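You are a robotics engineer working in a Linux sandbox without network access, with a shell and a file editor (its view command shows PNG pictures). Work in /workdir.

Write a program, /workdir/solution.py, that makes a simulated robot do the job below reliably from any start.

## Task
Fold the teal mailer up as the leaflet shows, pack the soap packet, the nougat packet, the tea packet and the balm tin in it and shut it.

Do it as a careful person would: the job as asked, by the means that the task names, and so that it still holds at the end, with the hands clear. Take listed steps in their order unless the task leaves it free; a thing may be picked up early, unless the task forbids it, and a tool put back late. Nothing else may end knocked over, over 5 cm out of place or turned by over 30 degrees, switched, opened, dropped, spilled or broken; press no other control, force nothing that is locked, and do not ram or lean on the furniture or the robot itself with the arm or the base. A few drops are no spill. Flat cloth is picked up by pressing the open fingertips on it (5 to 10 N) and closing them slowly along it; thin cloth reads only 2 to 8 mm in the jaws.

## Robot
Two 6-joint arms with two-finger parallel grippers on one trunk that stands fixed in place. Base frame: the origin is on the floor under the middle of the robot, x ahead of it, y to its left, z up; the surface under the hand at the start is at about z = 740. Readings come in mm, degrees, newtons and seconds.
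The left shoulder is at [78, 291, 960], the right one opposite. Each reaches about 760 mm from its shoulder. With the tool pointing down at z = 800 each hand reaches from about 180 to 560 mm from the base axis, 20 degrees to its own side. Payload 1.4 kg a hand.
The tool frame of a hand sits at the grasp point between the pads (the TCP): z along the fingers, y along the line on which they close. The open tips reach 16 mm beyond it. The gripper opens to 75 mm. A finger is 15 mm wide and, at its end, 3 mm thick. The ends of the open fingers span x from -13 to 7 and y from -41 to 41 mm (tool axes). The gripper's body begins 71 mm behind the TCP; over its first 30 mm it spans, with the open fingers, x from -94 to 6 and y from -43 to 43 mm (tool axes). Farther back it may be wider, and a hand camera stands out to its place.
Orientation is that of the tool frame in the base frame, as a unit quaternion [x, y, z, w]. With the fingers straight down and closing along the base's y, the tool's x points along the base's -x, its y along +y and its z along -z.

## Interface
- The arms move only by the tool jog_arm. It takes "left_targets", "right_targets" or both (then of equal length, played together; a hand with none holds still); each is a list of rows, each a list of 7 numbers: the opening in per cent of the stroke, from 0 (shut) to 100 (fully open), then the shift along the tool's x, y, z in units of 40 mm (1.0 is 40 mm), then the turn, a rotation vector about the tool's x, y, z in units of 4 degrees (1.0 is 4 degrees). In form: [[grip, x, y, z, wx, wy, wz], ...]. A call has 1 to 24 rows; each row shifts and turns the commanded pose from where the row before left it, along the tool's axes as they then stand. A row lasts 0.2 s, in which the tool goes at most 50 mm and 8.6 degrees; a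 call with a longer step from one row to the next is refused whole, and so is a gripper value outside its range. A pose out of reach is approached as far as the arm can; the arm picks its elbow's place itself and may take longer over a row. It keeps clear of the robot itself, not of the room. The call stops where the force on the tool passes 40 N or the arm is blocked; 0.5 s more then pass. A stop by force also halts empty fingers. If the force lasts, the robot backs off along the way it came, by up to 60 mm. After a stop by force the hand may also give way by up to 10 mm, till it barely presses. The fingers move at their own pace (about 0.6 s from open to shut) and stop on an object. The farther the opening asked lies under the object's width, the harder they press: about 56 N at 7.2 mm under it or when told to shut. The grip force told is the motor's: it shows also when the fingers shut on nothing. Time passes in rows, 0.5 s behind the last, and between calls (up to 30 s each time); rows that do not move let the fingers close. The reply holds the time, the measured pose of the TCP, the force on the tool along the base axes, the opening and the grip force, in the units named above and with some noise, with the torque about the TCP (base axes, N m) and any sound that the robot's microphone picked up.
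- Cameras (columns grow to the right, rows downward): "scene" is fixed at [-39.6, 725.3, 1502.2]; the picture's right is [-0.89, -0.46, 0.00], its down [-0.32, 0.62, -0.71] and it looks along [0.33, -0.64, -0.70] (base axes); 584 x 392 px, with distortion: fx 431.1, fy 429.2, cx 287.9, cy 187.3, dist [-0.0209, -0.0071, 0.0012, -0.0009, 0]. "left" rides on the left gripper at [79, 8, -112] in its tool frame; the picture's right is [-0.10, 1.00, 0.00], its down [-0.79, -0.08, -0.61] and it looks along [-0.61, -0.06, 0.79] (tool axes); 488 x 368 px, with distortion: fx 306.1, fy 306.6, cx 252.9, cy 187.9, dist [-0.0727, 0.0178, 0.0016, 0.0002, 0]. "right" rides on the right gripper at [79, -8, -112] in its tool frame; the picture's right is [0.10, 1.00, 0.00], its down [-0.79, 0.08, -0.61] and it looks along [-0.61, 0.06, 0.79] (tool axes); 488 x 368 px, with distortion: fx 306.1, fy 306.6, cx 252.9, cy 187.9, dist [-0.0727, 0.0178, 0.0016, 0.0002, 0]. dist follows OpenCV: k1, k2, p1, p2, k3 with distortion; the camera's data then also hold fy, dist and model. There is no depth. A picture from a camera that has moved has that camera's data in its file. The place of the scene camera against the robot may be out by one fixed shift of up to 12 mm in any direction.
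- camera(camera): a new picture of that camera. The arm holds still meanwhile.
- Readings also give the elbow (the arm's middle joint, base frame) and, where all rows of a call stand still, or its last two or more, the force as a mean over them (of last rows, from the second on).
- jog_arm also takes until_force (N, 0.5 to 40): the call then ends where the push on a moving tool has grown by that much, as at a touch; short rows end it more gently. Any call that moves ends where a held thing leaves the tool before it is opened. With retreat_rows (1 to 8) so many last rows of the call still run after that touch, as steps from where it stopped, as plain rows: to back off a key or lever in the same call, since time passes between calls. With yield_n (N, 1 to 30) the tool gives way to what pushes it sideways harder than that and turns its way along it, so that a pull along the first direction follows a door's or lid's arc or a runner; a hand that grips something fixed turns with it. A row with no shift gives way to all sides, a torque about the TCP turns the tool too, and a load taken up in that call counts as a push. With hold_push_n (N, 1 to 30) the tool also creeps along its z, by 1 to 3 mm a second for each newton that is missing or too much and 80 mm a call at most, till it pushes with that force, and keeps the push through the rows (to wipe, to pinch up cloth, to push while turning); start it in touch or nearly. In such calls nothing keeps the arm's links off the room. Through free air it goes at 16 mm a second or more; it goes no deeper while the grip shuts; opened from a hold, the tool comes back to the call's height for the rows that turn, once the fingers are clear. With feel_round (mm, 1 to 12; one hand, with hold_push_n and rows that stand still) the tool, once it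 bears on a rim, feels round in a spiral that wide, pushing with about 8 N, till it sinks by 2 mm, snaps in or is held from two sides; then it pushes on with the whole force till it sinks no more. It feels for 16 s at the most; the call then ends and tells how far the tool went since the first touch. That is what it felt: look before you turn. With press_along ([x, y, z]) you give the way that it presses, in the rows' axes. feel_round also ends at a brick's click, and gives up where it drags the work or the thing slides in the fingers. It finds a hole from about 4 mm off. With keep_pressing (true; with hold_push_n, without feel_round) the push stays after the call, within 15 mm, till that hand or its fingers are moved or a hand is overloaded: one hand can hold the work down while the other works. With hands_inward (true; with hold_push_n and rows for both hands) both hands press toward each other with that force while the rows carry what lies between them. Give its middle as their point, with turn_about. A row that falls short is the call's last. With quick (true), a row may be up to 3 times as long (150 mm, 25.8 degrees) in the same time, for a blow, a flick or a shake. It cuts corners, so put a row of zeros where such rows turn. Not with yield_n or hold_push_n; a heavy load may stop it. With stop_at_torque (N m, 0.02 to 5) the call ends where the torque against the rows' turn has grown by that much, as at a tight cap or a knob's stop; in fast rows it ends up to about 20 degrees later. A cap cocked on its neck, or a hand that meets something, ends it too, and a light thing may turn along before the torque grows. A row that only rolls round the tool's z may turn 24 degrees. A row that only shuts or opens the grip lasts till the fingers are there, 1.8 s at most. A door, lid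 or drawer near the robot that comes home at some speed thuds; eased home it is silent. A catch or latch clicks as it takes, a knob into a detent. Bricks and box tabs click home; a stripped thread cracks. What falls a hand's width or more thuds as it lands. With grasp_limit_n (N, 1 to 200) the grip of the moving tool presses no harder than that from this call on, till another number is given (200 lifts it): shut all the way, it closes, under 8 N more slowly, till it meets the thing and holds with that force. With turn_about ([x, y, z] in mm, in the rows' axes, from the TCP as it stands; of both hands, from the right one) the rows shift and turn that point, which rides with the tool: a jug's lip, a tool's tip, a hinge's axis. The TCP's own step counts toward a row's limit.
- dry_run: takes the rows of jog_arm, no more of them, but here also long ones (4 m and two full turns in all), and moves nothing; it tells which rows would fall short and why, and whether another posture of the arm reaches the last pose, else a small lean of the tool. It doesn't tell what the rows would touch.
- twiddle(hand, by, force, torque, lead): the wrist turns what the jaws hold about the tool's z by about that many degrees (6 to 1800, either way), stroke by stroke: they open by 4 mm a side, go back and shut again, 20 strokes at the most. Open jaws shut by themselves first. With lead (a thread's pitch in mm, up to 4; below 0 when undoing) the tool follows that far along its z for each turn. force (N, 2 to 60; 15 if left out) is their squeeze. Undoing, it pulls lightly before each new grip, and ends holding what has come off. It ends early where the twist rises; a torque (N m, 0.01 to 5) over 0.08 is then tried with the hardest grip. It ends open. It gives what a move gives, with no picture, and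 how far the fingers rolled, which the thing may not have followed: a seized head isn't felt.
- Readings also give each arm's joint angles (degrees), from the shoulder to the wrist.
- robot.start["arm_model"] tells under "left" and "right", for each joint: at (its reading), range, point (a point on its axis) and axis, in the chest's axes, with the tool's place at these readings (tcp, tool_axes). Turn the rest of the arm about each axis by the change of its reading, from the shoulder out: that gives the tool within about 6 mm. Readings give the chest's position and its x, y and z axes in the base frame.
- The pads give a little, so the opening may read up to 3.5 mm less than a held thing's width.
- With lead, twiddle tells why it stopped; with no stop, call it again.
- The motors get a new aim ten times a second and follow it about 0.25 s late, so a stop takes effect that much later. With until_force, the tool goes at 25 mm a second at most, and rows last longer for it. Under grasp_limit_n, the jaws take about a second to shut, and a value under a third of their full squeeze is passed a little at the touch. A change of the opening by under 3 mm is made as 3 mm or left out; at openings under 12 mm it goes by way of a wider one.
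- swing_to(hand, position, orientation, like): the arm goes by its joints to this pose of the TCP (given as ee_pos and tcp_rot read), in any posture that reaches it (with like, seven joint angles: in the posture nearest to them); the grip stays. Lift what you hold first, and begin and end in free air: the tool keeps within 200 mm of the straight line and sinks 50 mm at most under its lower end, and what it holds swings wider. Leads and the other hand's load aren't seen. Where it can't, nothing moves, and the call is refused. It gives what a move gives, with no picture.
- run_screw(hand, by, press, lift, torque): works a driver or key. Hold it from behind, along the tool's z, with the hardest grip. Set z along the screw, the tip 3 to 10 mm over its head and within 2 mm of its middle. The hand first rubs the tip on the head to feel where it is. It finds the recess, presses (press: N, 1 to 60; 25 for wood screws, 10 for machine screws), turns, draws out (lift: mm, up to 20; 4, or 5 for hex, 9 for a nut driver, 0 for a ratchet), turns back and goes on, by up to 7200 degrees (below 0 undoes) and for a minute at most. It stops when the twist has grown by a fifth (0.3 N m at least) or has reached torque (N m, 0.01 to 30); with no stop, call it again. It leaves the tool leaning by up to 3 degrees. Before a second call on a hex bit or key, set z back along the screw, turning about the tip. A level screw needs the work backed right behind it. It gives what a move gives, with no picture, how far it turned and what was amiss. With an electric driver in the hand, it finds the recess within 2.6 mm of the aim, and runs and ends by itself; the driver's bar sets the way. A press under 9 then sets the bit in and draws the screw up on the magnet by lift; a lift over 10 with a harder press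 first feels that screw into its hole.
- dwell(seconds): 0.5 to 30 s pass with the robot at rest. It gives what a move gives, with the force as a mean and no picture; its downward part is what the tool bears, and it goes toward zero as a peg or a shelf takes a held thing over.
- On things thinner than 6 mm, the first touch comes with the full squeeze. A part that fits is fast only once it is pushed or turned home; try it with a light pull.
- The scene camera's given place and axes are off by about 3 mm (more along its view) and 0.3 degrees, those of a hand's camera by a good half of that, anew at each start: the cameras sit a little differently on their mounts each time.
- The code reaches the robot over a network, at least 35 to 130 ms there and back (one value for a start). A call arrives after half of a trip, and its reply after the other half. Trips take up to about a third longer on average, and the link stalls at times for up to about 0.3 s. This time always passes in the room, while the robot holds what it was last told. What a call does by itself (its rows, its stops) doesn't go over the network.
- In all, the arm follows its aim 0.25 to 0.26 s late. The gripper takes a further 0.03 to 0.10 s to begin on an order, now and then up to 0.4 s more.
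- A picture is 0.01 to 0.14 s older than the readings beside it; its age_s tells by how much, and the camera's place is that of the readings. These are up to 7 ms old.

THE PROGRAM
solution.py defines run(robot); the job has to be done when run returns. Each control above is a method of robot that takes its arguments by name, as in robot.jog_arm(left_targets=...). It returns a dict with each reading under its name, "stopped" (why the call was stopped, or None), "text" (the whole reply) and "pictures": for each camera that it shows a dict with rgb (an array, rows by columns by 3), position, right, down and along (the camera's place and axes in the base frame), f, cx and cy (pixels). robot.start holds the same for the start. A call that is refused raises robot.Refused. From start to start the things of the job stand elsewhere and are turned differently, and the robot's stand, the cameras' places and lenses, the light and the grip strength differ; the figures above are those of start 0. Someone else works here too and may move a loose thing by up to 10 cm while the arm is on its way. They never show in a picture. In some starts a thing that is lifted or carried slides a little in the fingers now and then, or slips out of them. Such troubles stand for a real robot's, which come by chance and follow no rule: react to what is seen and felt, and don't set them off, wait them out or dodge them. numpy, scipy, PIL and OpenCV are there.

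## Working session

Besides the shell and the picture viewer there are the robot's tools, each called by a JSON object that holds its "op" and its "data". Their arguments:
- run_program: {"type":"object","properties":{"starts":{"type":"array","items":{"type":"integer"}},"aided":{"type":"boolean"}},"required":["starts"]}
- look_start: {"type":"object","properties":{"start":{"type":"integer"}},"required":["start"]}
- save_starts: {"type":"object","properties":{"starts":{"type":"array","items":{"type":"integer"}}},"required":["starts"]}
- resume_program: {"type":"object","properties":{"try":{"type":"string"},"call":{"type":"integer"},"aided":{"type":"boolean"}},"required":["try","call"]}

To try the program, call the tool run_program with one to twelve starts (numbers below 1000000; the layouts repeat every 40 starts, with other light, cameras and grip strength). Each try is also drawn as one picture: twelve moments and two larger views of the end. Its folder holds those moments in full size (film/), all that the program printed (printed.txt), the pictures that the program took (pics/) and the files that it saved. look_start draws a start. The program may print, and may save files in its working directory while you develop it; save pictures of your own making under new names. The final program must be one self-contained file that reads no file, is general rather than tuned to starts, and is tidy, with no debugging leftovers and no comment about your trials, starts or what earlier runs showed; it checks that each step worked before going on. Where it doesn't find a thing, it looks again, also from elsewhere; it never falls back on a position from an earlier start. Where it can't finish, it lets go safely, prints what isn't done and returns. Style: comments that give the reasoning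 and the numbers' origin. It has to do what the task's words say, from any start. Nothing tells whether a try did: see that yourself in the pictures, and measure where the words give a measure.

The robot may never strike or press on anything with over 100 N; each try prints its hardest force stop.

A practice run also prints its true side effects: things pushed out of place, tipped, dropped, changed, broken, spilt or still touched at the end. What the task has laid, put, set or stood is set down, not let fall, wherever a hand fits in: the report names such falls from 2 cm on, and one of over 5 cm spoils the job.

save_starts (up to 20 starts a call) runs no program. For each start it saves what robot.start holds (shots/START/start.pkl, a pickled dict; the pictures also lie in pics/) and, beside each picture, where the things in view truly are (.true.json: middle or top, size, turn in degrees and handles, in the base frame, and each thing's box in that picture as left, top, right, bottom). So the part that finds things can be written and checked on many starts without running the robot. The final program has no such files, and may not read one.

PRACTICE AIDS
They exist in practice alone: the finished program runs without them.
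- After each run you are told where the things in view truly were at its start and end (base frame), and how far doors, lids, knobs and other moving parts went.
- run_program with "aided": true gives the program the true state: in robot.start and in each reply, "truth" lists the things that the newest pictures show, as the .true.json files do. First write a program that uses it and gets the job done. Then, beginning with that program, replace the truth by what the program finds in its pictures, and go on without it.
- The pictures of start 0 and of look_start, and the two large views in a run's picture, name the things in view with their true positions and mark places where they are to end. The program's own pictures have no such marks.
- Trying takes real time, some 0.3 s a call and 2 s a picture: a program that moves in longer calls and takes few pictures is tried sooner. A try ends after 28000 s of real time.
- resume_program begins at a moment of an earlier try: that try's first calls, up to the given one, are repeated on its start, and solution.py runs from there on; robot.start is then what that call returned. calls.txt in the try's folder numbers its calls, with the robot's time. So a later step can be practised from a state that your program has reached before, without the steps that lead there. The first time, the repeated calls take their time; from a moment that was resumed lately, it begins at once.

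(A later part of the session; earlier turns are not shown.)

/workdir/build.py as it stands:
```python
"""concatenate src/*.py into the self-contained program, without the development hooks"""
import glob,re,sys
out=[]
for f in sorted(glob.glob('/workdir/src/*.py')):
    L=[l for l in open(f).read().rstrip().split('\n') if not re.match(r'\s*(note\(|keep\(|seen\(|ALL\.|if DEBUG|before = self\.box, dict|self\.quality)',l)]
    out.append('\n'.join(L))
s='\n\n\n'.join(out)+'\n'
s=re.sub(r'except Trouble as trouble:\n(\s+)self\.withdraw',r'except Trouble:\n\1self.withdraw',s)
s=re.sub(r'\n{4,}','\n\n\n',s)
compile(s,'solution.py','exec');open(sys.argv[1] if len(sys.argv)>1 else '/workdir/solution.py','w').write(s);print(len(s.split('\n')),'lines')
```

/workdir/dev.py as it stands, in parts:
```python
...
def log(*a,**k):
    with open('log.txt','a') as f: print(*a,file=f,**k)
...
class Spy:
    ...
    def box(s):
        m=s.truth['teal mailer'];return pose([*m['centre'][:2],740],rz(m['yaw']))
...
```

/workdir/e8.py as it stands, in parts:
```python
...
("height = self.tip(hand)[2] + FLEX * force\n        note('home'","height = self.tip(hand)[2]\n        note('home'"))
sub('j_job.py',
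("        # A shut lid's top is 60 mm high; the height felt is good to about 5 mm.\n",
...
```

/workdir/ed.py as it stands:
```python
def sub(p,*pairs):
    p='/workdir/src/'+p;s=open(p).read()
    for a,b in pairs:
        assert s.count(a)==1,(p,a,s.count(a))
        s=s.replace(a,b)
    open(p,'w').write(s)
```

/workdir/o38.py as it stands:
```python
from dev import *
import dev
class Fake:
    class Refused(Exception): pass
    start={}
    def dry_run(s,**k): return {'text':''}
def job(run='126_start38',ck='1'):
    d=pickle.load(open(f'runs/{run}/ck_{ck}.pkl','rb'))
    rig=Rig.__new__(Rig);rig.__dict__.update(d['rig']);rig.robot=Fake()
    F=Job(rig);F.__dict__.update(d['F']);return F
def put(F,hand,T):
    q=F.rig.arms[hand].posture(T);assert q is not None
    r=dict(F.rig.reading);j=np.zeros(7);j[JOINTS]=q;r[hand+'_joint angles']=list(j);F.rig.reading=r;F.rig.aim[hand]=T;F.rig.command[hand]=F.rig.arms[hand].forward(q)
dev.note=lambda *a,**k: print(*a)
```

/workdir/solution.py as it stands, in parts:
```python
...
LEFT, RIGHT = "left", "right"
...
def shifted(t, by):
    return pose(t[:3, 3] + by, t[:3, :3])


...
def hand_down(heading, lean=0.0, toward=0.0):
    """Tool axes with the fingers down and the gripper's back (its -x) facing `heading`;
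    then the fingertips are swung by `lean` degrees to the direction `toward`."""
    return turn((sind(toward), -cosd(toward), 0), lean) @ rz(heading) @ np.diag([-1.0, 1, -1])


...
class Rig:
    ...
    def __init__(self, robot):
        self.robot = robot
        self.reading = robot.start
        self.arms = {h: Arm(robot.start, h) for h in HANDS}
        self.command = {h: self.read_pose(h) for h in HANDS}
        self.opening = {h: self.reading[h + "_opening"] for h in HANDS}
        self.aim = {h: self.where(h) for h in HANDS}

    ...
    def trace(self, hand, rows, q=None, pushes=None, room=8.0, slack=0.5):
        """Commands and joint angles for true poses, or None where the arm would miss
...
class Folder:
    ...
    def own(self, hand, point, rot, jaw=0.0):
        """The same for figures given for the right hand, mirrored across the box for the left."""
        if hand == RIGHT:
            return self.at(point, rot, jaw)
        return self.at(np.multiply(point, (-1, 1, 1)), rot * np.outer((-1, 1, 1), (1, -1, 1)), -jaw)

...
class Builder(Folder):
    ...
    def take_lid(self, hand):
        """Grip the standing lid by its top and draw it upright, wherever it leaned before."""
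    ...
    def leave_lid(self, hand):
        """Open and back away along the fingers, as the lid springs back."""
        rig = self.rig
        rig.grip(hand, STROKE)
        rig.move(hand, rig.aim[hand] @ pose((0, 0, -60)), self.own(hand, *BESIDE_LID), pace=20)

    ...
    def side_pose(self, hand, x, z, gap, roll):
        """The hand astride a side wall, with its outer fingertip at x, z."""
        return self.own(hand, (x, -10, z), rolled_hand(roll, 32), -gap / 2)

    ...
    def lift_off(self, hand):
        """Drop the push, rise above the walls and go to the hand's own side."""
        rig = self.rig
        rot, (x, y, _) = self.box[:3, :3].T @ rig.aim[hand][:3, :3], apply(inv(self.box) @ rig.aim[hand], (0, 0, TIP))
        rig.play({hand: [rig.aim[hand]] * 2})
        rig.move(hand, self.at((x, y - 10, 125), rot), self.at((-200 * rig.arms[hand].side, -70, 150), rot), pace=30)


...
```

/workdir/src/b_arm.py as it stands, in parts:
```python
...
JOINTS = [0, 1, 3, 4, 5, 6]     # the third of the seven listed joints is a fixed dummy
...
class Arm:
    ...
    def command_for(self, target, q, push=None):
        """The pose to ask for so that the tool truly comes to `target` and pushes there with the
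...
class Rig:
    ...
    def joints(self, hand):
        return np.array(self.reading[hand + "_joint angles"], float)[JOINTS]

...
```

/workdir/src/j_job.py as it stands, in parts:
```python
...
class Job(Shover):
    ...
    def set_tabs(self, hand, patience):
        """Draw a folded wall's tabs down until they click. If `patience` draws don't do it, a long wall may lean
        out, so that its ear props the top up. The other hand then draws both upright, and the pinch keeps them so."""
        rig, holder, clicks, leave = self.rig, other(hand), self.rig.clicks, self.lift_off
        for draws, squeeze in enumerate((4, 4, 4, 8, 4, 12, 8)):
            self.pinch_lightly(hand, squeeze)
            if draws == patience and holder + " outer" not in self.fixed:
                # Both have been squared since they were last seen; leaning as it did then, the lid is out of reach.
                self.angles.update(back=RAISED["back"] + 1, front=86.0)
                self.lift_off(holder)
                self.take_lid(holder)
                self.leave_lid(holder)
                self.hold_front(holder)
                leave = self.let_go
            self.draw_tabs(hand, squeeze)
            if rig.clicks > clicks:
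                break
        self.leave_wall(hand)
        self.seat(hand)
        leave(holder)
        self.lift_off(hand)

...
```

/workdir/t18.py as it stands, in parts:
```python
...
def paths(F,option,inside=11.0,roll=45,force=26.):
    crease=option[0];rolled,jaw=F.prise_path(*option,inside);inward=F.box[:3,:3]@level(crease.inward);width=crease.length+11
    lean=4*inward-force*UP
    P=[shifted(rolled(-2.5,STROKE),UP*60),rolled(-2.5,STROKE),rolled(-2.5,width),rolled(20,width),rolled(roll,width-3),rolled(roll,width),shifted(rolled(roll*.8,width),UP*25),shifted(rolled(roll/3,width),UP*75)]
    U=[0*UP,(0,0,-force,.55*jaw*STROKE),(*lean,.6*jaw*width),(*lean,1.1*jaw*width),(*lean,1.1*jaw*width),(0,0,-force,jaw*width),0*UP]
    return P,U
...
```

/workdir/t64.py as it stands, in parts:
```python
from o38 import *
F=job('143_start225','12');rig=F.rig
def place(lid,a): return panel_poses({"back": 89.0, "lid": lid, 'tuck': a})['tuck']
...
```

```bash
cd /workdir && python - <<'E'
from ed import sub
sub('j_job.py',('''                self.lift_off(holder)
                self.take_lid(holder)
                self.leave_lid(holder)
''','''                self.lift_off(holder)
                with suppress(Trouble):     # lid or no lid, the tray has to be held again before the wall is let go
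                    self.take_lid(holder)
                self.leave_lid(holder)
'''))
E
python build.py; python lint.py; diff solution.py bak/solution_156.py; awk 'length>120' solution.py | wc -l
cat > t262.py <<'E'
from o38 import *
for run in('124_start24','129_start190','143_start225'):
    F=job(run,'9');rig=F.rig;rig.table=F.table
    F.box=shifted(F.box,(458-F.box[0,3],0,0))
    def play(paths,openings=None,pushes=None,**o):
        for h,p in paths.items():
            assert rig.trace(h,list(p),pushes=(pushes or {}).get(h),room=-6,slack=7),'unreachable'
            put(F,h,p[-1])
            if openings and h in openings: rig.reading[h+'_opening']=max(3,np.atleast_1d(openings[h])[-1])
        return True
    rig.play=play
    put(F,LEFT,F.own(LEFT,(80,0,58),hand_down(3,41,183)));put(F,RIGHT,F.side_pose(RIGHT,100,16,10,0))
    import io,contextlib
    with contextlib.redirect_stdout(io.StringIO()): F.set_tabs(RIGHT,2)
    print(run,'fallback in reach')
E
python t262.py; cp solution.py bak/solution_159.py; cp -r src bak/src_159; python -c "import solution"
```

```text
2536 lines
unused ['run']
twice []
434,435d433
<             # From behind the leaflet's edge it has to come back first, and then cross above the plate's corner.
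<             bows += [(-back, 0, up) for up in (40, 80, 120, 160) for back in (50, 70, 90, 120)]
440,441d437
<         if self.carrying and not self.table.passes([start, *swung], wish=12):
<             raise Trouble("there is no way past the leaflet")
955,956c951,952
<     def passes(self, poses, wish=50):
<         """Whether a hand with a thing keeps so far off the leaflet (half a packet), or as far as at either end."""
---
>     def passes(self, poses):
>         """Whether a hand with a thing keeps half a packet's length off the leaflet, or as far as at either end."""
958c954
<         return min(room) > min(room[0], room[-1], wish) - 2 * CELL
---
>         return min(room) > min(room[0], room[-1], 50) - 2 * CELL
2406,2407d2401
<                 # Both have been squared since they were last seen; leaning as it did then, the lid is out of reach.
<                 self.angles.update(back=RAISED["back"] + 1, front=86.0)
2409,2410c2403
<                 with suppress(Trouble):     # lid or no lid, the tray has to be held again before the wall is let go
<                     self.take_lid(holder)
---
>                 self.take_lid(holder)
2411a2405
>                 self.angles["front"] = 86.0
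0
Traceback (most recent call last):
  File "/workdir/t262.py", line 14, in <module>
    with contextlib.redirect_stdout(io.StringIO()): F.set_tabs(RIGHT,2)
                                                    ~~~~~~~~~~^^^^^^^^^
  File "/workdir/src/j_job.py", line 211, in set_tabs
    self.leave_lid(holder)
    ~~~~~~~~~~~~~~^^^^^^^^
  File "/workdir/src/g_walls.py", line 37, in leave_lid
    rig.move(hand, rig.aim[hand] @ pose((0, 0, -60)), self.own(hand, *BESIDE_LID), pace=20)
    ~~~~~~~~^^^^^^^^^^^^^^^^^^^^^^^^^^^^^^^^^^^^^^^^^^^^^^^^^^^^^^^^^^^^^^^^^^^^^^^^^^^^^^^
  File "/workdir/src/b_arm.py", line 260, in move
    return self.play({hand: rows}, None if opening is None else {hand: opening}, **options)
           ~~~~~~~~~^^^^^^^^^^^^^^^^^^^^^^^^^^^^^^^^^^^^^^^^^^^^^^^^^^^^^^^^^^^^^^^^^^^^^^^
  File "/workdir/t262.py", line 7, in play
    assert rig.trace(h,list(p),pushes=(pushes or {}).get(h),room=-6,slack=7),'unreachable'
           ~~~~~~~~~^^^^^^^^^^^^^^^^^^^^^^^^^^^^^^^^^^^^^^^^^^^^^^^^^^^^^^^^
AssertionError: unreachable
```

```bash
cd /workdir && cat > t262.py <<'E'
from o38 import *
import io,contextlib,traceback,sys
for run in('124_start24','129_start190','143_start225','124_start20'):
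  for x in (430,440,451,458):
    F=job(run,'9');rig=F.rig;rig.table=F.table
    F.box=shifted(F.box,(x-F.box[0,3],0,0));log=[]
    def play(paths,openings=None,pushes=None,**o):
        for h,p in paths.items():
            q=rig.joints(h);P=(pushes or {}).get(h);m=[]
            for i,r in enumerate(p):
                c,q,miss=rig.arms[h].command_for(r,q,None if P is None else P[min(i,len(P)-1)]);m.append(miss)
            if max(m)>3: log.append(([f.name for f in traceback.extract_stack()[2:-1]],np.round(m).tolist(),q.round().tolist()))
            r=dict(rig.reading);j=np.zeros(7);j[JOINTS]=q;r[h+'_joint angles']=list(j);rig.reading=r;rig.aim[h]=p[-1];rig.command[h]=c
            if openings and h in openings: rig.reading[h+'_opening']=max(3,np.atleast_1d(openings[h])[-1])
        return True
    rig.play=play;rig.where=lambda h:rig.aim[h]
    put(F,LEFT,F.own(LEFT,(80,0,58),hand_down(3,41,183)));put(F,RIGHT,F.side_pose(RIGHT,100,16,10,0))
    try:
        with contextlib.redirect_stdout(io.StringIO()): F.set_tabs(RIGHT,2)
    except Trouble as e: log.append(str(e))
    print(run,x,log)
E
python t262.py
```

```text
124_start24 430 []
124_start24 440 []
124_start24 451 []
124_start24 458 [(['leave_lid', 'move'], [0.0, 0.0, 0.0, 0.0, 0.0, 0.0, 0.0, 0.0, 0.0, 0.0, 0.0, 0.0, 0.0, 1.0, 3.0, 5.0, 8.0, 12.0, 17.0, 20.0, 22.0, 22.0, 21.0, 18.0, 13.0, 7.0, 3.0], [15.0, 49.0, 34.0, 88.0, 55.0, -78.0])]
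129_start190 430 []
129_start190 440 []
129_start190 451 []
129_start190 458 []
143_start225 430 []
143_start225 440 []
143_start225 451 []
143_start225 458 []
124_start20 430 []
124_start20 440 []
124_start20 451 []
124_start20 458 []
```

{"op": "run_program", "data": {"starts": [278,261,266,267,268,269,270,240,241,242,243,244]}}

```text
start 278: the program ran to its end; ended at 2112 s after 1298 calls; force stops 0; side effects: nougat packet was let fall 2 cm into its place; picture: runs/159_start278/film.png
truly, at the start (base frame, mm): teal mailer middle [313.0, 206.0, 741.0], turned 41.0 degrees; teal mailer inside top [310.0, 209.0, 743.0], turned 41.0 degrees; tea packet middle [579.0, 1.0, 751.0], turned -85.0 degrees; balm tin middle [266.0, -37.0, 751.0], turned 133.0 degrees; teal mailer left front ear middle [277.0, 64.0, 741.0], turned to -0.0 degrees (shut 90.0, open 0.0); teal mailer left wall top middle [192.0, 102.0, 741.0], turned to 0.0 degrees (shut 90.0, open 0.0); teal mailer left outer wall middle [216.0, 123.0, 741.0], turned to -0.0 degrees (shut 90.0, open 0.0); teal mailer left inner wall middle [168.0, 81.0, 741.0], turned to 0.0 degrees (shut 90.0, open 0.0); teal mailer front wall middle [368.0, 142.0, 741.0], turned to 0.0 degrees (shut 90.0, open 0.0); teal mailer right lid wing middle [283.0, 406.0, 741.0], turned to 0.0 degrees (shut 90.0, open 0.0); teal mailer right back ear middle [348.0, 349.0, 741.0], turned to 0.0 degrees (shut 90.0, open 0.0); teal mailer lid middle [202.0, 335.0, 741.0], turned to -0.0 degrees (shut 90.0, open 0.0); teal mailer left back ear middle [167.0, 192.0, 741.0], turned to 0.0 degrees (shut 90.0, open 0.0); teal mailer back wall middle [256.0, 271.0, 741.0], turned to -0.0 degrees (shut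 90.0, open 0.0); teal mailer tuck flap middle [149.0, 395.0, 741.0], turned to -0.0 degrees (shut 90.0, open 0.0); teal mailer right outer wall middle [409.0, 290.0, 741.0], turned to -0.0 degrees (shut 90.0, open 0.0)
truly, at the end (base frame, mm): teal mailer right wall top middle [449.0, -99.0, 799.0], turned to 93.7 degrees (shut 90.0, open 0.0); teal mailer left wall top middle [477.0, 90.0, 800.0], turned to 87.0 degrees (shut 90.0, open 0.0); teal mailer right outer wall middle [449.0, -102.0, 771.0], turned to 89.5 degrees (shut 90.0, open 0.0); teal mailer right lid wing middle [452.0, -86.0, 776.0], turned to 102.4 degrees (shut 90.0, open 0.0); teal mailer right inner wall middle [450.0, -95.0, 771.0], turned to 85.6 degrees (shut 90.0, open 0.0); teal mailer left lid wing middle [476.0, 77.0, 776.0], turned to 102.4 degrees (shut 90.0, open 0.0); teal mailer left outer wall middle [478.0, 93.0, 771.0], turned to 89.5 degrees (shut 90.0, open 0.0); teal mailer left inner wall middle [477.0, 86.0, 771.0], turned to 92.3 degrees (shut 90.0, open 0.0); teal mailer front wall middle [407.0, 4.0, 770.0], turned to 89.3 degrees (shut 90.0, open 0.0); teal mailer tuck flap middle [410.0, 4.0, 769.0], turned to 88.2 degrees (shut 90.0, open 0.0); teal mailer lid middle [464.0, -5.0, 797.0], turned to 91.4 degrees (shut 90.0, open 0.0); teal mailer back wall middle [519.0, -13.0, 771.0], turned to 91.0 degrees (shut 90.0, open 0.0); leaflet middle [522.0, 494.0, 873.0], turned -45.0 degrees
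truly, parts that move: teal mailer left front ear turns from 90 (shut) to 0 (open) degrees: -0 at the start, -12.3 to 134.9 on the way, 89.5 at the end; teal mailer left wall top turns from 90 (shut) to 0 (open) degrees: 0 at the start, -0.3 to 98.2 on the way, 87 at the end; teal mailer left outer wall turns from 90 (shut) to 0 (open) degrees: -0 at the start, -0.1 to 90.4 on the way, 89.5 at the end; teal mailer left inner wall turns from 90 (shut) to 0 (open) degrees: 0 at the start, 0 to 106.6 on the way, 92.3 at the end; teal mailer front wall turns from 90 (shut) to 0 (open) degrees: 0 at the start, 0 to 140.7 on the way, 89.3 at the end; teal mailer right lid wing turns from 90 (shut) to 0 (open) degrees: 0 at the start, 0 to 172 on the way, 102.4 at the end; teal mailer right back ear turns from 90 (shut) to 0 (open) degrees: 0 at the start, -8.7 to 124.5 on the way, 89.5 at the end; teal mailer lid turns from 90 (shut) to 0 (open) degrees: -0 at the start, -7.7 to 91.5 on the way, 91.4 at the end
The mailer is folded, packed and shut.

start 261: the program ran to its end; ended at 1786 s after 1099 calls; force stops 0; side effects: none; picture: runs/159_start261/film.png
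truly, at the start (base frame, mm): teal mailer middle [312.0, 37.0, 741.0], turned -110.0 degrees; soap packet middle [477.0, 374.0, 751.0], turned 61.0 degrees; teal mailer inside top [316.0, 36.0, 743.0], turned -110.0 degrees; nougat packet middle [507.0, 209.0, 750.0], turned -15.0 degrees; tea packet middle [301.0, -285.0, 751.0], turned -85.0 degrees; balm tin middle [468.0, -234.0, 751.0], turned 57.0 degrees; teal mailer right back ear middle [349.0, -104.0, 741.0], turned to -0.0 degrees (shut 90.0, open 0.0); teal mailer right outer wall middle [268.0, -82.0, 741.0], turned to -0.0 degrees (shut 90.0, open 0.0); teal mailer right wall top middle [256.0, -112.0, 741.0], turned to 0.0 degrees (shut 90.0, open 0.0); teal mailer left outer wall middle [356.0, 157.0, 741.0], turned to -0.0 degrees (shut 90.0, open 0.0); teal mailer left front ear middle [275.0, 179.0, 742.0], turned to 0.0 degrees (shut 90.0, open 0.0); teal mailer right inner wall middle [245.0, -142.0, 741.0], turned to 0.0 degrees (shut 90.0, open 0.0); teal mailer left wall top middle [368.0, 187.0, 741.0], turned to 0.0 degrees (shut 90.0, open 0.0); teal mailer front wall middle [232.0, 67.0, 741.0], turned to 0.0 degrees (shut 90.0, open 0.0); teal mailer left inner wall middle [379.0, 217.0, 741.0], turned to 0.0 degrees (shut 90.0, open 0.0); teal mailer right lid wing middle [434.0, -123.0, 741.0], turned to 0.0 degrees (shut 90.0, open 0.0)
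truly, at the end (base frame, mm): teal mailer right wall top middle [450.0, -91.0, 799.0], turned to 93.7 degrees (shut 90.0, open 0.0); teal mailer left wall top middle [455.0, 99.0, 799.0], turned to 91.3 degrees (shut 90.0, open 0.0); teal mailer right lid wing middle [450.0, -78.0, 778.0], turned to 103.6 degrees (shut 90.0, open 0.0); teal mailer right outer wall middle [450.0, -95.0, 771.0], turned to 89.5 degrees (shut 90.0, open 0.0); teal mailer right inner wall middle [450.0, -88.0, 771.0], turned to 85.6 degrees (shut 90.0, open 0.0); teal mailer left lid wing middle [454.0, 86.0, 778.0], turned to 102.1 degrees (shut 90.0, open 0.0); teal mailer left outer wall middle [455.0, 102.0, 771.0], turned to 89.5 degrees (shut 90.0, open 0.0); teal mailer left inner wall middle [455.0, 95.0, 771.0], turned to 88.0 degrees (shut 90.0, open 0.0); teal mailer tuck flap middle [399.0, 5.0, 773.0], turned to 90.2 degrees (shut 90.0, open 0.0); teal mailer lid middle [453.0, 4.0, 799.0], turned to 89.4 degrees (shut 90.0, open 0.0); teal mailer front wall middle [396.0, 5.0, 770.0], turned to 89.1 degrees (shut 90.0, open 0.0); teal mailer back wall middle [508.0, 2.0, 771.0], turned to 91.3 degrees (shut 90.0, open 0.0); leaflet middle [698.0, 70.0, 873.0], turned -94.0 degrees
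truly, parts that move: teal mailer right back ear turns from 90 (shut) to 0 (open) degrees: -0 at the start, -1.1 to 127.2 on the way, 89.5 at the end; teal mailer right outer wall turns from 90 (shut) to 0 (open) degrees: -0 at the start, -0 to 90.4 on the way, 89.5 at the end; teal mailer right wall top turns from 90 (shut) to 0 (open) degrees: 0 at the start, 0 to 98.6 on the way, 93.7 at the end; teal mailer left outer wall turns from 90 (shut) to 0 (open) degrees: -0 at the start, -0.1 to 90.4 on the way, 89.5 at the end; teal mailer left front ear turns from 90 (shut) to 0 (open) degrees: 0 at the start, -22.7 to 135.1 on the way, 89.5 at the end; teal mailer right inner wall turns from 90 (shut) to 0 (open) degrees: 0 at the start, -0.1 to 107.1 on the way, 85.6 at the end; teal mailer left wall top turns from 90 (shut) to 0 (open) degrees: 0 at the start, -0.1 to 98.8 on the way, 91.3 at the end; teal mailer front wall turns from 90 (shut) to 0 (open) degrees: 0 at the start, 0 to 144.4 on the way, 89.1 at the end
The mailer is folded, packed and shut.

start 266: the program ran to its end; ended at 1812 s after 1093 calls; force stops 1, the hardest at 45 N; side effects: none; picture: runs/159_start266/film.png
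truly, at the start (base frame, mm): teal mailer middle [399.0, -145.0, 741.0], turned -57.0 degrees; soap packet middle [557.0, 159.0, 751.0], turned -90.0 degrees; teal mailer inside top [403.0, -143.0, 743.0], turned -57.0 degrees; nougat packet middle [440.0, 154.0, 750.0], turned -125.0 degrees; tea packet middle [298.0, -324.0, 751.0], turned 36.0 degrees; balm tin middle [528.0, -488.0, 751.0], turned -178.0 degrees; teal mailer left inner wall middle [295.0, 15.0, 741.0], turned to 0.0 degrees (shut 90.0, open 0.0); teal mailer left wall top middle [312.0, -11.0, 741.0], turned to 0.0 degrees (shut 90.0, open 0.0); teal mailer front wall middle [328.0, -192.0, 741.0], turned to 0.0 degrees (shut 90.0, open 0.0); teal mailer left outer wall middle [330.0, -38.0, 741.0], turned to -0.0 degrees (shut 90.0, open 0.0); teal mailer right front ear middle [395.0, -291.0, 741.0], turned to -0.0 degrees (shut 90.0, open 0.0); teal mailer left front ear middle [263.0, -91.0, 741.0], turned to -0.0 degrees (shut 90.0, open 0.0); teal mailer left back ear middle [404.0, 1.0, 741.0], turned to 0.0 degrees (shut 90.0, open 0.0); teal mailer right outer wall middle [469.0, -252.0, 741.0], turned to -0.0 degrees (shut 90.0, open 0.0); teal mailer right wall top middle [487.0, -279.0, 741.0], turned to 0.0 degrees (shut 90.0, open 0.0); teal mailer right inner wall middle [504.0, -305.0, 741.0], turned to 0.0 degrees (shut 90.0, open 0.0)
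truly, at the end (base frame, mm): teal mailer middle [491.0, 8.0, 741.0], turned -91.0 degrees; teal mailer right wall top middle [490.0, -87.0, 799.0], turned to 93.7 degrees (shut 90.0, open 0.0); teal mailer left wall top middle [493.0, 103.0, 800.0], turned to 88.2 degrees (shut 90.0, open 0.0); teal mailer right lid wing middle [489.0, -74.0, 778.0], turned to 103.5 degrees (shut 90.0, open 0.0); teal mailer right outer wall middle [489.0, -90.0, 771.0], turned to 89.5 degrees (shut 90.0, open 0.0); teal mailer left lid wing middle [493.0, 91.0, 778.0], turned to 102.0 degrees (shut 90.0, open 0.0); teal mailer right inner wall middle [490.0, -83.0, 771.0], turned to 85.6 degrees (shut 90.0, open 0.0); teal mailer left outer wall middle [493.0, 107.0, 771.0], turned to 89.5 degrees (shut 90.0, open 0.0); teal mailer left inner wall middle [493.0, 99.0, 771.0], turned to 91.0 degrees (shut 90.0, open 0.0); teal mailer tuck flap middle [437.0, 9.0, 773.0], turned to 90.2 degrees (shut 90.0, open 0.0); teal mailer front wall middle [434.0, 9.0, 770.0], turned to 89.1 degrees (shut 90.0, open 0.0); teal mailer lid middle [492.0, 8.0, 799.0], turned to 89.4 degrees (shut 90.0, open 0.0); teal mailer back wall middle [547.0, 7.0, 771.0], turned to 91.3 degrees (shut 90.0, open 0.0)
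truly, parts that move: teal mailer left inner wall turns from 90 (shut) to 0 (open) degrees: 0 at the start, -0.1 to 109.6 on the way, 91 at the end; teal mailer left wall top turns from 90 (shut) to 0 (open) degrees: 0 at the start, 0 to 98.9 on the way, 88.2 at the end; teal mailer front wall turns from 90 (shut) to 0 (open) degrees: 0 at the start, 0 to 142.2 on the way, 89.1 at the end; teal mailer left outer wall turns from 90 (shut) to 0 (open) degrees: -0 at the start, -0.1 to 90.4 on the way, 89.5 at the end; teal mailer right front ear turns from 90 (shut) to 0 (open) degrees: -0 at the start, -16.6 to 134.9 on the way, 89.5 at the end; teal mailer left front ear turns from 90 (shut) to 0 (open) degrees: -0 at the start, -16.6 to 138.4 on the way, 89.5 at the end; teal mailer left back ear turns from 90 (shut) to 0 (open) degrees: 0 at the start, -1.2 to 167.5 on the way, 89.5 at the end; teal mailer right outer wall turns from 90 (shut) to 0 (open) degrees: -0 at the start, -0 to 90.4 on the way, 89.5 at the end
The mailer is folded, packed and shut.

start 267: the program ran to its end; ended at 1829 s after 1097 calls; force stops 1, the hardest at 40 N; side effects: none; picture: runs/159_start267/film.png
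truly, at the start (base frame, mm): teal mailer middle [317.0, -111.0, 741.0], turned 21.0 degrees; soap packet middle [348.0, 299.0, 751.0], turned 3.0 degrees; teal mailer inside top [315.0, -107.0, 743.0], turned 21.0 degrees; nougat packet middle [473.0, 332.0, 750.0], turned -64.0 degrees; tea packet middle [354.0, -292.0, 751.0], turned 99.0 degrees; balm tin middle [296.0, -400.0, 751.0], turned -46.0 degrees; teal mailer lid middle [257.0, 48.0, 741.0], turned to -0.0 degrees (shut 90.0, open 0.0); teal mailer tuck flap middle [228.0, 123.0, 741.0], turned to -0.0 degrees (shut 90.0, open 0.0); teal mailer right lid wing middle [358.0, 87.0, 741.0], turned to 0.0 degrees (shut 90.0, open 0.0); teal mailer back wall middle [286.0, -30.0, 741.0], turned to -0.0 degrees (shut 90.0, open 0.0); teal mailer left front ear middle [234.0, -232.0, 741.0], turned to -0.0 degrees (shut 90.0, open 0.0); teal mailer left lid wing middle [155.0, 10.0, 741.0], turned to 0.0 degrees (shut 90.0, open 0.0); teal mailer front wall middle [347.0, -190.0, 741.0], turned to 0.0 degrees (shut 90.0, open 0.0); teal mailer left outer wall middle [198.0, -156.0, 741.0], turned to -0.0 degrees (shut 90.0, open 0.0); teal mailer left wall top middle [167.0, -167.0, 741.0], turned to -0.0 degrees (shut 90.0, open 0.0); teal mailer right back ear middle [399.0, 11.0, 741.0], turned to 0.0 degrees (shut 90.0, open 0.0)
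truly, at the end (base frame, mm): teal mailer right wall top middle [455.0, -106.0, 799.0], turned to 93.7 degrees (shut 90.0, open 0.0); teal mailer left wall top middle [463.0, 84.0, 800.0], turned to 86.7 degrees (shut 90.0, open 0.0); teal mailer right lid wing middle [455.0, -92.0, 778.0], turned to 104.5 degrees (shut 90.0, open 0.0); teal mailer right outer wall middle [455.0, -109.0, 771.0], turned to 89.5 degrees (shut 90.0, open 0.0); teal mailer right inner wall middle [455.0, -102.0, 771.0], turned to 85.6 degrees (shut 90.0, open 0.0); teal mailer left lid wing middle [462.0, 72.0, 778.0], turned to 102.2 degrees (shut 90.0, open 0.0); teal mailer left outer wall middle [464.0, 88.0, 771.0], turned to 89.5 degrees (shut 90.0, open 0.0); teal mailer left inner wall middle [463.0, 81.0, 771.0], turned to 92.6 degrees (shut 90.0, open 0.0); teal mailer tuck flap middle [405.0, -8.0, 773.0], turned to 90.2 degrees (shut 90.0, open 0.0); teal mailer front wall middle [402.0, -8.0, 770.0], turned to 89.1 degrees (shut 90.0, open 0.0); teal mailer lid middle [459.0, -11.0, 799.0], turned to 89.4 degrees (shut 90.0, open 0.0); teal mailer back wall middle [515.0, -13.0, 771.0], turned to 91.3 degrees (shut 90.0, open 0.0)
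truly, parts that move: teal mailer lid turns from 90 (shut) to 0 (open) degrees: -0 at the start, -6.4 to 90.7 on the way, 89.4 at the end; teal mailer tuck flap turns from 90 (shut) to 0 (open) degrees: -0 at the start, -0.1 to 116 on the way, 90.2 at the end; teal mailer right lid wing turns from 90 (shut) to 0 (open) degrees: 0 at the start, 0 to 172 on the way, 104.5 at the end; teal mailer back wall turns from 90 (shut) to 0 (open) degrees: -0 at the start, -0.1 to 136.3 on the way, 91.3 at the end; teal mailer left front ear turns from 90 (shut) to 0 (open) degrees: -0 at the start, -16.4 to 137.2 on the way, 89.5 at the end; teal mailer left lid wing turns from 90 (shut) to 0 (open) degrees: 0 at the start, -0.4 to 172 on the way, 102.2 at the end; teal mailer front wall turns from 90 (shut) to 0 (open) degrees: 0 at the start, 0 to 142.1 on the way, 89.1 at the end; teal mailer left outer wall turns from 90 (shut) to 0 (open) degrees: -0 at the start, -0.1 to 90.4 on the way, 89.5 at the end
The mailer is folded, packed and shut.

start 268: the program ran to its end; ended at 1761 s after 1040 calls; force stops 0; side effects: none; picture: runs/159_start268/film.png
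truly, at the start (base frame, mm): teal mailer middle [313.0, -13.0, 741.0], turned -80.0 degrees; soap packet middle [430.0, 223.0, 751.0], turned -46.0 degrees; teal mailer inside top [317.0, -12.0, 743.0], turned -80.0 degrees; nougat packet middle [261.0, 287.0, 750.0], turned -148.0 degrees; tea packet middle [575.0, -213.0, 751.0], turned 68.0 degrees; balm tin middle [469.0, -401.0, 751.0], turned 61.0 degrees; teal mailer right inner wall middle [347.0, -201.0, 741.0], turned to 0.0 degrees (shut 90.0, open 0.0); teal mailer right wall top middle [342.0, -170.0, 741.0], turned to 0.0 degrees (shut 90.0, open 0.0); teal mailer left outer wall middle [291.0, 113.0, 741.0], turned to -0.0 degrees (shut 90.0, open 0.0); teal mailer left wall top middle [285.0, 144.0, 741.0], turned to 0.0 degrees (shut 90.0, open 0.0); teal mailer right outer wall middle [336.0, -138.0, 741.0], turned to -0.0 degrees (shut 90.0, open 0.0); teal mailer left back ear middle [375.0, 120.0, 741.0], turned to 0.0 degrees (shut 90.0, open 0.0); teal mailer left inner wall middle [279.0, 176.0, 741.0], turned to 0.0 degrees (shut 90.0, open 0.0); teal mailer right front ear middle [252.0, -146.0, 741.0], turned to -0.0 degrees (shut 90.0, open 0.0); teal mailer left front ear middle [209.0, 90.0, 741.0], turned to -0.0 degrees (shut 90.0, open 0.0); teal mailer right back ear middle [418.0, -116.0, 741.0], turned to 0.0 degrees (shut 90.0, open 0.0)
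truly, at the end (base frame, mm): teal mailer right wall top middle [462.0, -100.0, 799.0], turned to 93.4 degrees (shut 90.0, open 0.0); teal mailer left wall top middle [458.0, 90.0, 799.0], turned to 93.5 degrees (shut 90.0, open 0.0); teal mailer right lid wing middle [461.0, -87.0, 778.0], turned to 104.2 degrees (shut 90.0, open 0.0); teal mailer right outer wall middle [462.0, -103.0, 771.0], turned to 89.5 degrees (shut 90.0, open 0.0); teal mailer right inner wall middle [462.0, -96.0, 771.0], turned to 85.9 degrees (shut 90.0, open 0.0); teal mailer left lid wing middle [458.0, 78.0, 778.0], turned to 102.2 degrees (shut 90.0, open 0.0); teal mailer left outer wall middle [458.0, 94.0, 771.0], turned to 89.5 degrees (shut 90.0, open 0.0); teal mailer left inner wall middle [458.0, 86.0, 771.0], turned to 85.8 degrees (shut 90.0, open 0.0); teal mailer tuck flap middle [406.0, -6.0, 773.0], turned to 90.4 degrees (shut 90.0, open 0.0); teal mailer front wall middle [403.0, -6.0, 770.0], turned to 89.1 degrees (shut 90.0, open 0.0); teal mailer lid middle [460.0, -5.0, 799.0], turned to 89.2 degrees (shut 90.0, open 0.0); teal mailer back wall middle [516.0, -4.0, 771.0], turned to 91.3 degrees (shut 90.0, open 0.0)
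truly, parts that move: teal mailer right inner wall turns from 90 (shut) to 0 (open) degrees: 0 at the start, -0.1 to 110.7 on the way, 85.9 at the end; teal mailer right wall top turns from 90 (shut) to 0 (open) degrees: 0 at the start, 0 to 97.2 on the way, 93.4 at the end; teal mailer left outer wall turns from 90 (shut) to 0 (open) degrees: -0 at the start, -0.1 to 90.4 on the way, 89.5 at the end; teal mailer left wall top turns from 90 (shut) to 0 (open) degrees: 0 at the start, -0.1 to 98.9 on the way, 93.5 at the end; teal mailer right outer wall turns from 90 (shut) to 0 (open) degrees: -0 at the start, -0.1 to 90.4 on the way, 89.5 at the end; teal mailer left back ear turns from 90 (shut) to 0 (open) degrees: 0 at the start, -0.9 to 164 on the way, 89.5 at the end; teal mailer left inner wall turns from 90 (shut) to 0 (open) degrees: 0 at the start, 0 to 107.1 on the way, 85.8 at the end; teal mailer right front ear turns from 90 (shut) to 0 (open) degrees: -0 at the start, -16.5 to 134.6 on the way, 89.5 at the end
The mailer is folded, packed and shut.

start 269: the program ran to its end; ended at 1968 s after 1156 calls; force stops 0; side effects: none; picture: runs/159_start269/film.png
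truly, at the start (base frame, mm): teal mailer middle [309.0, -45.0, 741.0], turned -105.0 degrees; soap packet middle [288.0, 252.0, 751.0], turned -60.0 degrees; teal mailer inside top [313.0, -46.0, 743.0], turned -105.0 degrees; nougat packet middle [547.0, 152.0, 750.0], turned -150.0 degrees; tea packet middle [379.0, -305.0, 751.0], turned -132.0 degrees; balm tin middle [521.0, -303.0, 751.0], turned 166.0 degrees; teal mailer right back ear middle [360.0, -182.0, 741.0], turned to 0.0 degrees (shut 90.0, open 0.0); teal mailer left outer wall middle [341.0, 79.0, 741.0], turned to -0.0 degrees (shut 90.0, open 0.0); teal mailer left wall top middle [349.0, 110.0, 741.0], turned to 0.0 degrees (shut 90.0, open 0.0); teal mailer left inner wall middle [357.0, 141.0, 741.0], turned to 0.0 degrees (shut 90.0, open 0.0); teal mailer left front ear middle [258.0, 92.0, 741.0], turned to -0.0 degrees (shut 90.0, open 0.0); teal mailer right outer wall middle [277.0, -168.0, 741.0], turned to -0.0 degrees (shut 90.0, open 0.0); teal mailer right wall top middle [269.0, -200.0, 741.0], turned to 0.0 degrees (shut 90.0, open 0.0); teal mailer right inner wall middle [261.0, -230.0, 741.0], turned to 0.0 degrees (shut 90.0, open 0.0); teal mailer right lid wing middle [447.0, -192.0, 741.0], turned to 0.0 degrees (shut 90.0, open 0.0); teal mailer left back ear middle [421.0, 50.0, 741.0], turned to 0.0 degrees (shut 90.0, open 0.0)
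truly, at the end (base frame, mm): teal mailer middle [455.0, 7.0, 741.0], turned -95.0 degrees; teal mailer right wall top middle [447.0, -88.0, 799.0], turned to 93.6 degrees (shut 90.0, open 0.0); teal mailer left wall top middle [463.0, 102.0, 800.0], turned to 85.8 degrees (shut 90.0, open 0.0); teal mailer left lid wing middle [462.0, 89.0, 778.0], turned to 102.2 degrees (shut 90.0, open 0.0); teal mailer right lid wing middle [448.0, -75.0, 778.0], turned to 103.0 degrees (shut 90.0, open 0.0); teal mailer right outer wall middle [447.0, -91.0, 771.0], turned to 89.5 degrees (shut 90.0, open 0.0); teal mailer left outer wall middle [463.0, 105.0, 771.0], turned to 89.5 degrees (shut 90.0, open 0.0); teal mailer left inner wall middle [463.0, 98.0, 772.0], turned to 93.5 degrees (shut 90.0, open 0.0); teal mailer right inner wall middle [448.0, -84.0, 771.0], turned to 85.7 degrees (shut 90.0, open 0.0); teal mailer tuck flap middle [401.0, 12.0, 773.0], turned to 90.5 degrees (shut 90.0, open 0.0); teal mailer front wall middle [399.0, 12.0, 770.0], turned to 89.1 degrees (shut 90.0, open 0.0); teal mailer lid middle [456.0, 7.0, 799.0], turned to 89.1 degrees (shut 90.0, open 0.0); teal mailer back wall middle [511.0, 3.0, 771.0], turned to 91.2 degrees (shut 90.0, open 0.0)
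truly, parts that move: teal mailer right back ear turns from 90 (shut) to 0 (open) degrees: 0 at the start, -1.1 to 127.7 on the way, 89.5 at the end; teal mailer left outer wall turns from 90 (shut) to 0 (open) degrees: -0 at the start, -0.1 to 90.5 on the way, 89.5 at the end; teal mailer left wall top turns from 90 (shut) to 0 (open) degrees: 0 at the start, -0.6 to 98.2 on the way, 85.8 at the end; teal mailer left inner wall turns from 90 (shut) to 0 (open) degrees: 0 at the start, 0 to 109.3 on the way, 93.5 at the end; teal mailer left front ear turns from 90 (shut) to 0 (open) degrees: -0 at the start, -12.6 to 172 on the way, 89.5 at the end; teal mailer right outer wall turns from 90 (shut) to 0 (open) degrees: -0 at the start, -0.2 to 90.4 on the way, 89.5 at the end; teal mailer right wall top turns from 90 (shut) to 0 (open) degrees: 0 at the start, 0 to 98.8 on the way, 93.6 at the end; teal mailer right inner wall turns from 90 (shut) to 0 (open) degrees: 0 at the start, 0 to 110.6 on the way, 85.7 at the end
The mailer is folded, packed and shut.

start 270: the program ran to its end; ended at 1771 s after 1089 calls; force stops 0; side effects: none; picture: runs/159_start270/film.png
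truly, at the start (base frame, mm): teal mailer middle [485.0, -80.0, 741.0], turned -117.0 degrees; soap packet middle [414.0, 153.0, 751.0], turned 66.0 degrees; teal mailer inside top [488.0, -82.0, 743.0], turned -117.0 degrees; nougat packet middle [668.0, 181.0, 750.0], turned -177.0 degrees; tea packet middle [608.0, -344.0, 751.0], turned -141.0 degrees; balm tin middle [531.0, -495.0, 751.0], turned 113.0 degrees; teal mailer right inner wall middle [398.0, -251.0, 741.0], turned to 0.0 degrees (shut 90.0, open 0.0); teal mailer right wall top middle [412.0, -223.0, 741.0], turned to 0.0 degrees (shut 90.0, open 0.0)
truly, at the end (base frame, mm): teal mailer right wall top middle [439.0, -100.0, 799.0], turned to 94.2 degrees (shut 90.0, open 0.0); teal mailer left wall top middle [443.0, 90.0, 800.0], turned to 87.4 degrees (shut 90.0, open 0.0); teal mailer right outer wall middle [439.0, -103.0, 771.0], turned to 89.5 degrees (shut 90.0, open 0.0); teal mailer right lid wing middle [440.0, -87.0, 776.0], turned to 102.2 degrees (shut 90.0, open 0.0); teal mailer right inner wall middle [439.0, -96.0, 771.0], turned to 85.1 degrees (shut 90.0, open 0.0); teal mailer left outer wall middle [443.0, 94.0, 771.0], turned to 89.5 degrees (shut 90.0, open 0.0); teal mailer left lid wing middle [443.0, 78.0, 776.0], turned to 102.4 degrees (shut 90.0, open 0.0); teal mailer left inner wall middle [443.0, 87.0, 771.0], turned to 91.9 degrees (shut 90.0, open 0.0); teal mailer front wall middle [384.0, -4.0, 770.0], turned to 89.3 degrees (shut 90.0, open 0.0); teal mailer lid middle [442.0, -5.0, 797.0], turned to 91.4 degrees (shut 90.0, open 0.0); teal mailer back wall middle [497.0, -6.0, 771.0], turned to 91.0 degrees (shut 90.0, open 0.0)
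truly, parts that move: teal mailer right inner wall turns from 90 (shut) to 0 (open) degrees: 0 at the start, -0.1 to 106.6 on the way, 85.1 at the end; teal mailer right wall top turns from 90 (shut) to 0 (open) degrees: 0 at the start, -0.1 to 99.2 on the way, 94.2 at the end; teal mailer right outer wall turns from 90 (shut) to 0 (open) degrees: -0 at the start, -0.1 to 90.4 on the way, 89.5 at the end; teal mailer right front ear turns from 90 (shut) to 0 (open) degrees: -0 at the start, -12.6 to 138.3 on the way, 89.5 at the end; teal mailer right back ear turns from 90 (shut) to 0 (open) degrees: 0 at the start, -10.6 to 129.2 on the way, 89.5 at the end; teal mailer right lid wing turns from 90 (shut) to 0 (open) degrees: 0 at the start, 0 to 172 on the way, 102.2 at the end; teal mailer left front ear turns from 90 (shut) to 0 (open) degrees: -0 at the start, -12.6 to 156.6 on the way, 89.5 at the end; teal mailer front wall turns from 90 (shut) to 0 (open) degrees: 0 at the start, 0 to 140.8 on the way, 89.3 at the end
The mailer is folded, packed and shut.

start 240: the program ran to its end; ended at 2013 s after 1200 calls; force stops 0; side effects: none; picture: runs/159_start240/film.png
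truly, at the start (base frame, mm): teal mailer middle [308.0, 36.0, 741.0], turned -134.0 degrees; soap packet middle [346.0, 397.0, 751.0], turned -120.0 degrees; teal mailer inside top [311.0, 33.0, 743.0], turned -134.0 degrees; nougat packet middle [340.0, 476.0, 750.0], turned -24.0 degrees; tea packet middle [282.0, -228.0, 751.0], turned -160.0 degrees; balm tin middle [329.0, -405.0, 751.0], turned 84.0 degrees; teal mailer left front ear middle [330.0, 180.0, 741.0], turned to -0.0 degrees (shut 90.0, open 0.0); teal mailer left outer wall middle [397.0, 128.0, 741.0], turned to -0.0 degrees (shut 90.0, open 0.0); teal mailer left wall top middle [419.0, 151.0, 741.0], turned to 0.0 degrees (shut 90.0, open 0.0); teal mailer left inner wall middle [441.0, 174.0, 741.0], turned to 0.0 degrees (shut 90.0, open 0.0); teal mailer right back ear middle [286.0, -109.0, 741.0], turned to 0.0 degrees (shut 90.0, open 0.0); teal mailer right outer wall middle [220.0, -57.0, 741.0], turned to -0.0 degrees (shut 90.0, open 0.0); teal mailer front wall middle [247.0, 94.0, 741.0], turned to 0.0 degrees (shut 90.0, open 0.0); teal mailer right wall top middle [198.0, -80.0, 741.0], turned to 0.0 degrees (shut 90.0, open 0.0); teal mailer left back ear middle [452.0, 64.0, 741.0], turned to 0.0 degrees (shut 90.0, open 0.0); teal mailer right inner wall middle [176.0, -103.0, 741.0], turned to 0.0 degrees (shut 90.0, open 0.0)
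truly, at the end (base frame, mm): teal mailer right wall top middle [453.0, -97.0, 799.0], turned to 93.7 degrees (shut 90.0, open 0.0); teal mailer left wall top middle [461.0, 93.0, 800.0], turned to 84.6 degrees (shut 90.0, open 0.0); teal mailer right lid wing middle [453.0, -83.0, 778.0], turned to 104.0 degrees (shut 90.0, open 0.0); teal mailer right outer wall middle [453.0, -100.0, 771.0], turned to 89.5 degrees (shut 90.0, open 0.0); teal mailer right inner wall middle [453.0, -93.0, 771.0], turned to 85.6 degrees (shut 90.0, open 0.0); teal mailer left lid wing middle [460.0, 81.0, 778.0], turned to 102.3 degrees (shut 90.0, open 0.0); teal mailer left outer wall middle [461.0, 97.0, 771.0], turned to 89.5 degrees (shut 90.0, open 0.0); teal mailer left inner wall middle [461.0, 90.0, 772.0], turned to 94.7 degrees (shut 90.0, open 0.0); teal mailer tuck flap middle [403.0, 1.0, 773.0], turned to 90.2 degrees (shut 90.0, open 0.0); teal mailer lid middle [457.0, -2.0, 799.0], turned to 89.4 degrees (shut 90.0, open 0.0); teal mailer front wall middle [400.0, 1.0, 770.0], turned to 89.1 degrees (shut 90.0, open 0.0); teal mailer back wall middle [513.0, -4.0, 771.0], turned to 91.3 degrees (shut 90.0, open 0.0)
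truly, parts that move: teal mailer left front ear turns from 90 (shut) to 0 (open) degrees: -0 at the start, -12.9 to 134.2 on the way, 89.5 at the end; teal mailer left outer wall turns from 90 (shut) to 0 (open) degrees: -0 at the start, -0.1 to 90.4 on the way, 89.5 at the end; teal mailer left wall top turns from 90 (shut) to 0 (open) degrees: 0 at the start, 0 to 98.1 on the way, 84.6 at the end; teal mailer left inner wall turns from 90 (shut) to 0 (open) degrees: 0 at the start, 0 to 109.1 on the way, 94.7 at the end; teal mailer right back ear turns from 90 (shut) to 0 (open) degrees: 0 at the start, -1.1 to 128.6 on the way, 89.5 at the end; teal mailer right outer wall turns from 90 (shut) to 0 (open) degrees: -0 at the start, -0 to 90.5 on the way, 89.5 at the end; teal mailer front wall turns from 90 (shut) to 0 (open) degrees: 0 at the start, 0 to 141 on the way, 89.1 at the end; teal mailer right wall top turns from 90 (shut) to 0 (open) degrees: 0 at the start, 0 to 95 on the way, 93.7 at the end
The mailer is folded, packed and shut.

start 241: the program ran to its end; ended at 1635 s after 1001 calls; force stops 0; side effects: none; picture: runs/159_start241/film.png
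truly, at the start (base frame, mm): teal mailer middle [455.0, -31.0, 741.0], turned -176.0 degrees; soap packet middle [672.0, 163.0, 751.0], turned 48.0 degrees; teal mailer inside top [455.0, -35.0, 743.0], turned -176.0 degrees; nougat packet middle [485.0, 163.0, 750.0], turned 162.0 degrees; tea packet middle [357.0, -493.0, 751.0], turned -107.0 degrees; balm tin middle [510.0, -445.0, 751.0], turned -77.0 degrees; teal mailer right lid wing middle [358.0, -207.0, 741.0], turned to 0.0 degrees (shut 90.0, open 0.0); teal mailer right back ear middle [341.0, -122.0, 741.0], turned to 0.0 degrees (shut 90.0, open 0.0); teal mailer lid middle [466.0, -200.0, 741.0], turned to -0.0 degrees (shut 90.0, open 0.0); teal mailer tuck flap middle [470.0, -280.0, 741.0], turned to -0.0 degrees (shut 90.0, open 0.0); teal mailer back wall middle [460.0, -116.0, 741.0], turned to -0.0 degrees (shut 90.0, open 0.0); teal mailer right wall top middle [296.0, -41.0, 741.0], turned to -0.0 degrees (shut 90.0, open 0.0); teal mailer right outer wall middle [328.0, -39.0, 741.0], turned to -0.0 degrees (shut 90.0, open 0.0); teal mailer right inner wall middle [264.0, -42.0, 741.0], turned to -0.0 degrees (shut 90.0, open 0.0); teal mailer left lid wing middle [574.0, -194.0, 741.0], turned to 0.0 degrees (shut 90.0, open 0.0); teal mailer right front ear middle [330.0, 46.0, 741.0], turned to -0.0 degrees (shut 90.0, open 0.0)
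truly, at the end (base frame, mm): teal mailer right wall top middle [438.0, -95.0, 799.0], turned to 93.9 degrees (shut 90.0, open 0.0); teal mailer left wall top middle [454.0, 95.0, 800.0], turned to 87.5 degrees (shut 90.0, open 0.0); teal mailer right lid wing middle [439.0, -82.0, 778.0], turned to 103.0 degrees (shut 90.0, open 0.0); teal mailer right outer wall middle [438.0, -99.0, 771.0], turned to 89.5 degrees (shut 90.0, open 0.0); teal mailer right inner wall middle [438.0, -91.0, 771.0], turned to 85.4 degrees (shut 90.0, open 0.0); teal mailer left lid wing middle [452.0, 82.0, 778.0], turned to 102.2 degrees (shut 90.0, open 0.0); teal mailer left outer wall middle [454.0, 98.0, 771.0], turned to 89.5 degrees (shut 90.0, open 0.0); teal mailer left inner wall middle [453.0, 91.0, 771.0], turned to 91.8 degrees (shut 90.0, open 0.0); teal mailer tuck flap middle [392.0, 4.0, 773.0], turned to 90.5 degrees (shut 90.0, open 0.0); teal mailer lid middle [446.0, 0.0, 799.0], turned to 89.1 degrees (shut 90.0, open 0.0); teal mailer front wall middle [389.0, 4.0, 770.0], turned to 89.1 degrees (shut 90.0, open 0.0); teal mailer back wall middle [502.0, -5.0, 771.0], turned to 91.3 degrees (shut 90.0, open 0.0)
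truly, parts that move: teal mailer right lid wing turns from 90 (shut) to 0 (open) degrees: 0 at the start, 0 to 172 on the way, 103 at the end; teal mailer right back ear turns from 90 (shut) to 0 (open) degrees: 0 at the start, -16.1 to 132.3 on the way, 89.5 at the end; teal mailer lid turns from 90 (shut) to 0 (open) degrees: -0 at the start, -6.7 to 90.5 on the way, 89.1 at the end; teal mailer tuck flap turns from 90 (shut) to 0 (open) degrees: -0 at the start, -0 to 116 on the way, 90.5 at the end; teal mailer back wall turns from 90 (shut) to 0 (open) degrees: -0 at the start, -0.1 to 142 on the way, 91.3 at the end; teal mailer right wall top turns from 90 (shut) to 0 (open) degrees: -0 at the start, -0 to 95 on the way, 93.9 at the end; teal mailer right outer wall turns from 90 (shut) to 0 (open) degrees: -0 at the start, -0.1 to 90.4 on the way, 89.5 at the end; teal mailer right inner wall turns from 90 (shut) to 0 (open) degrees: -0 at the start, -0 to 105.9 on the way, 85.4 at the end
The mailer is folded, packed and shut.

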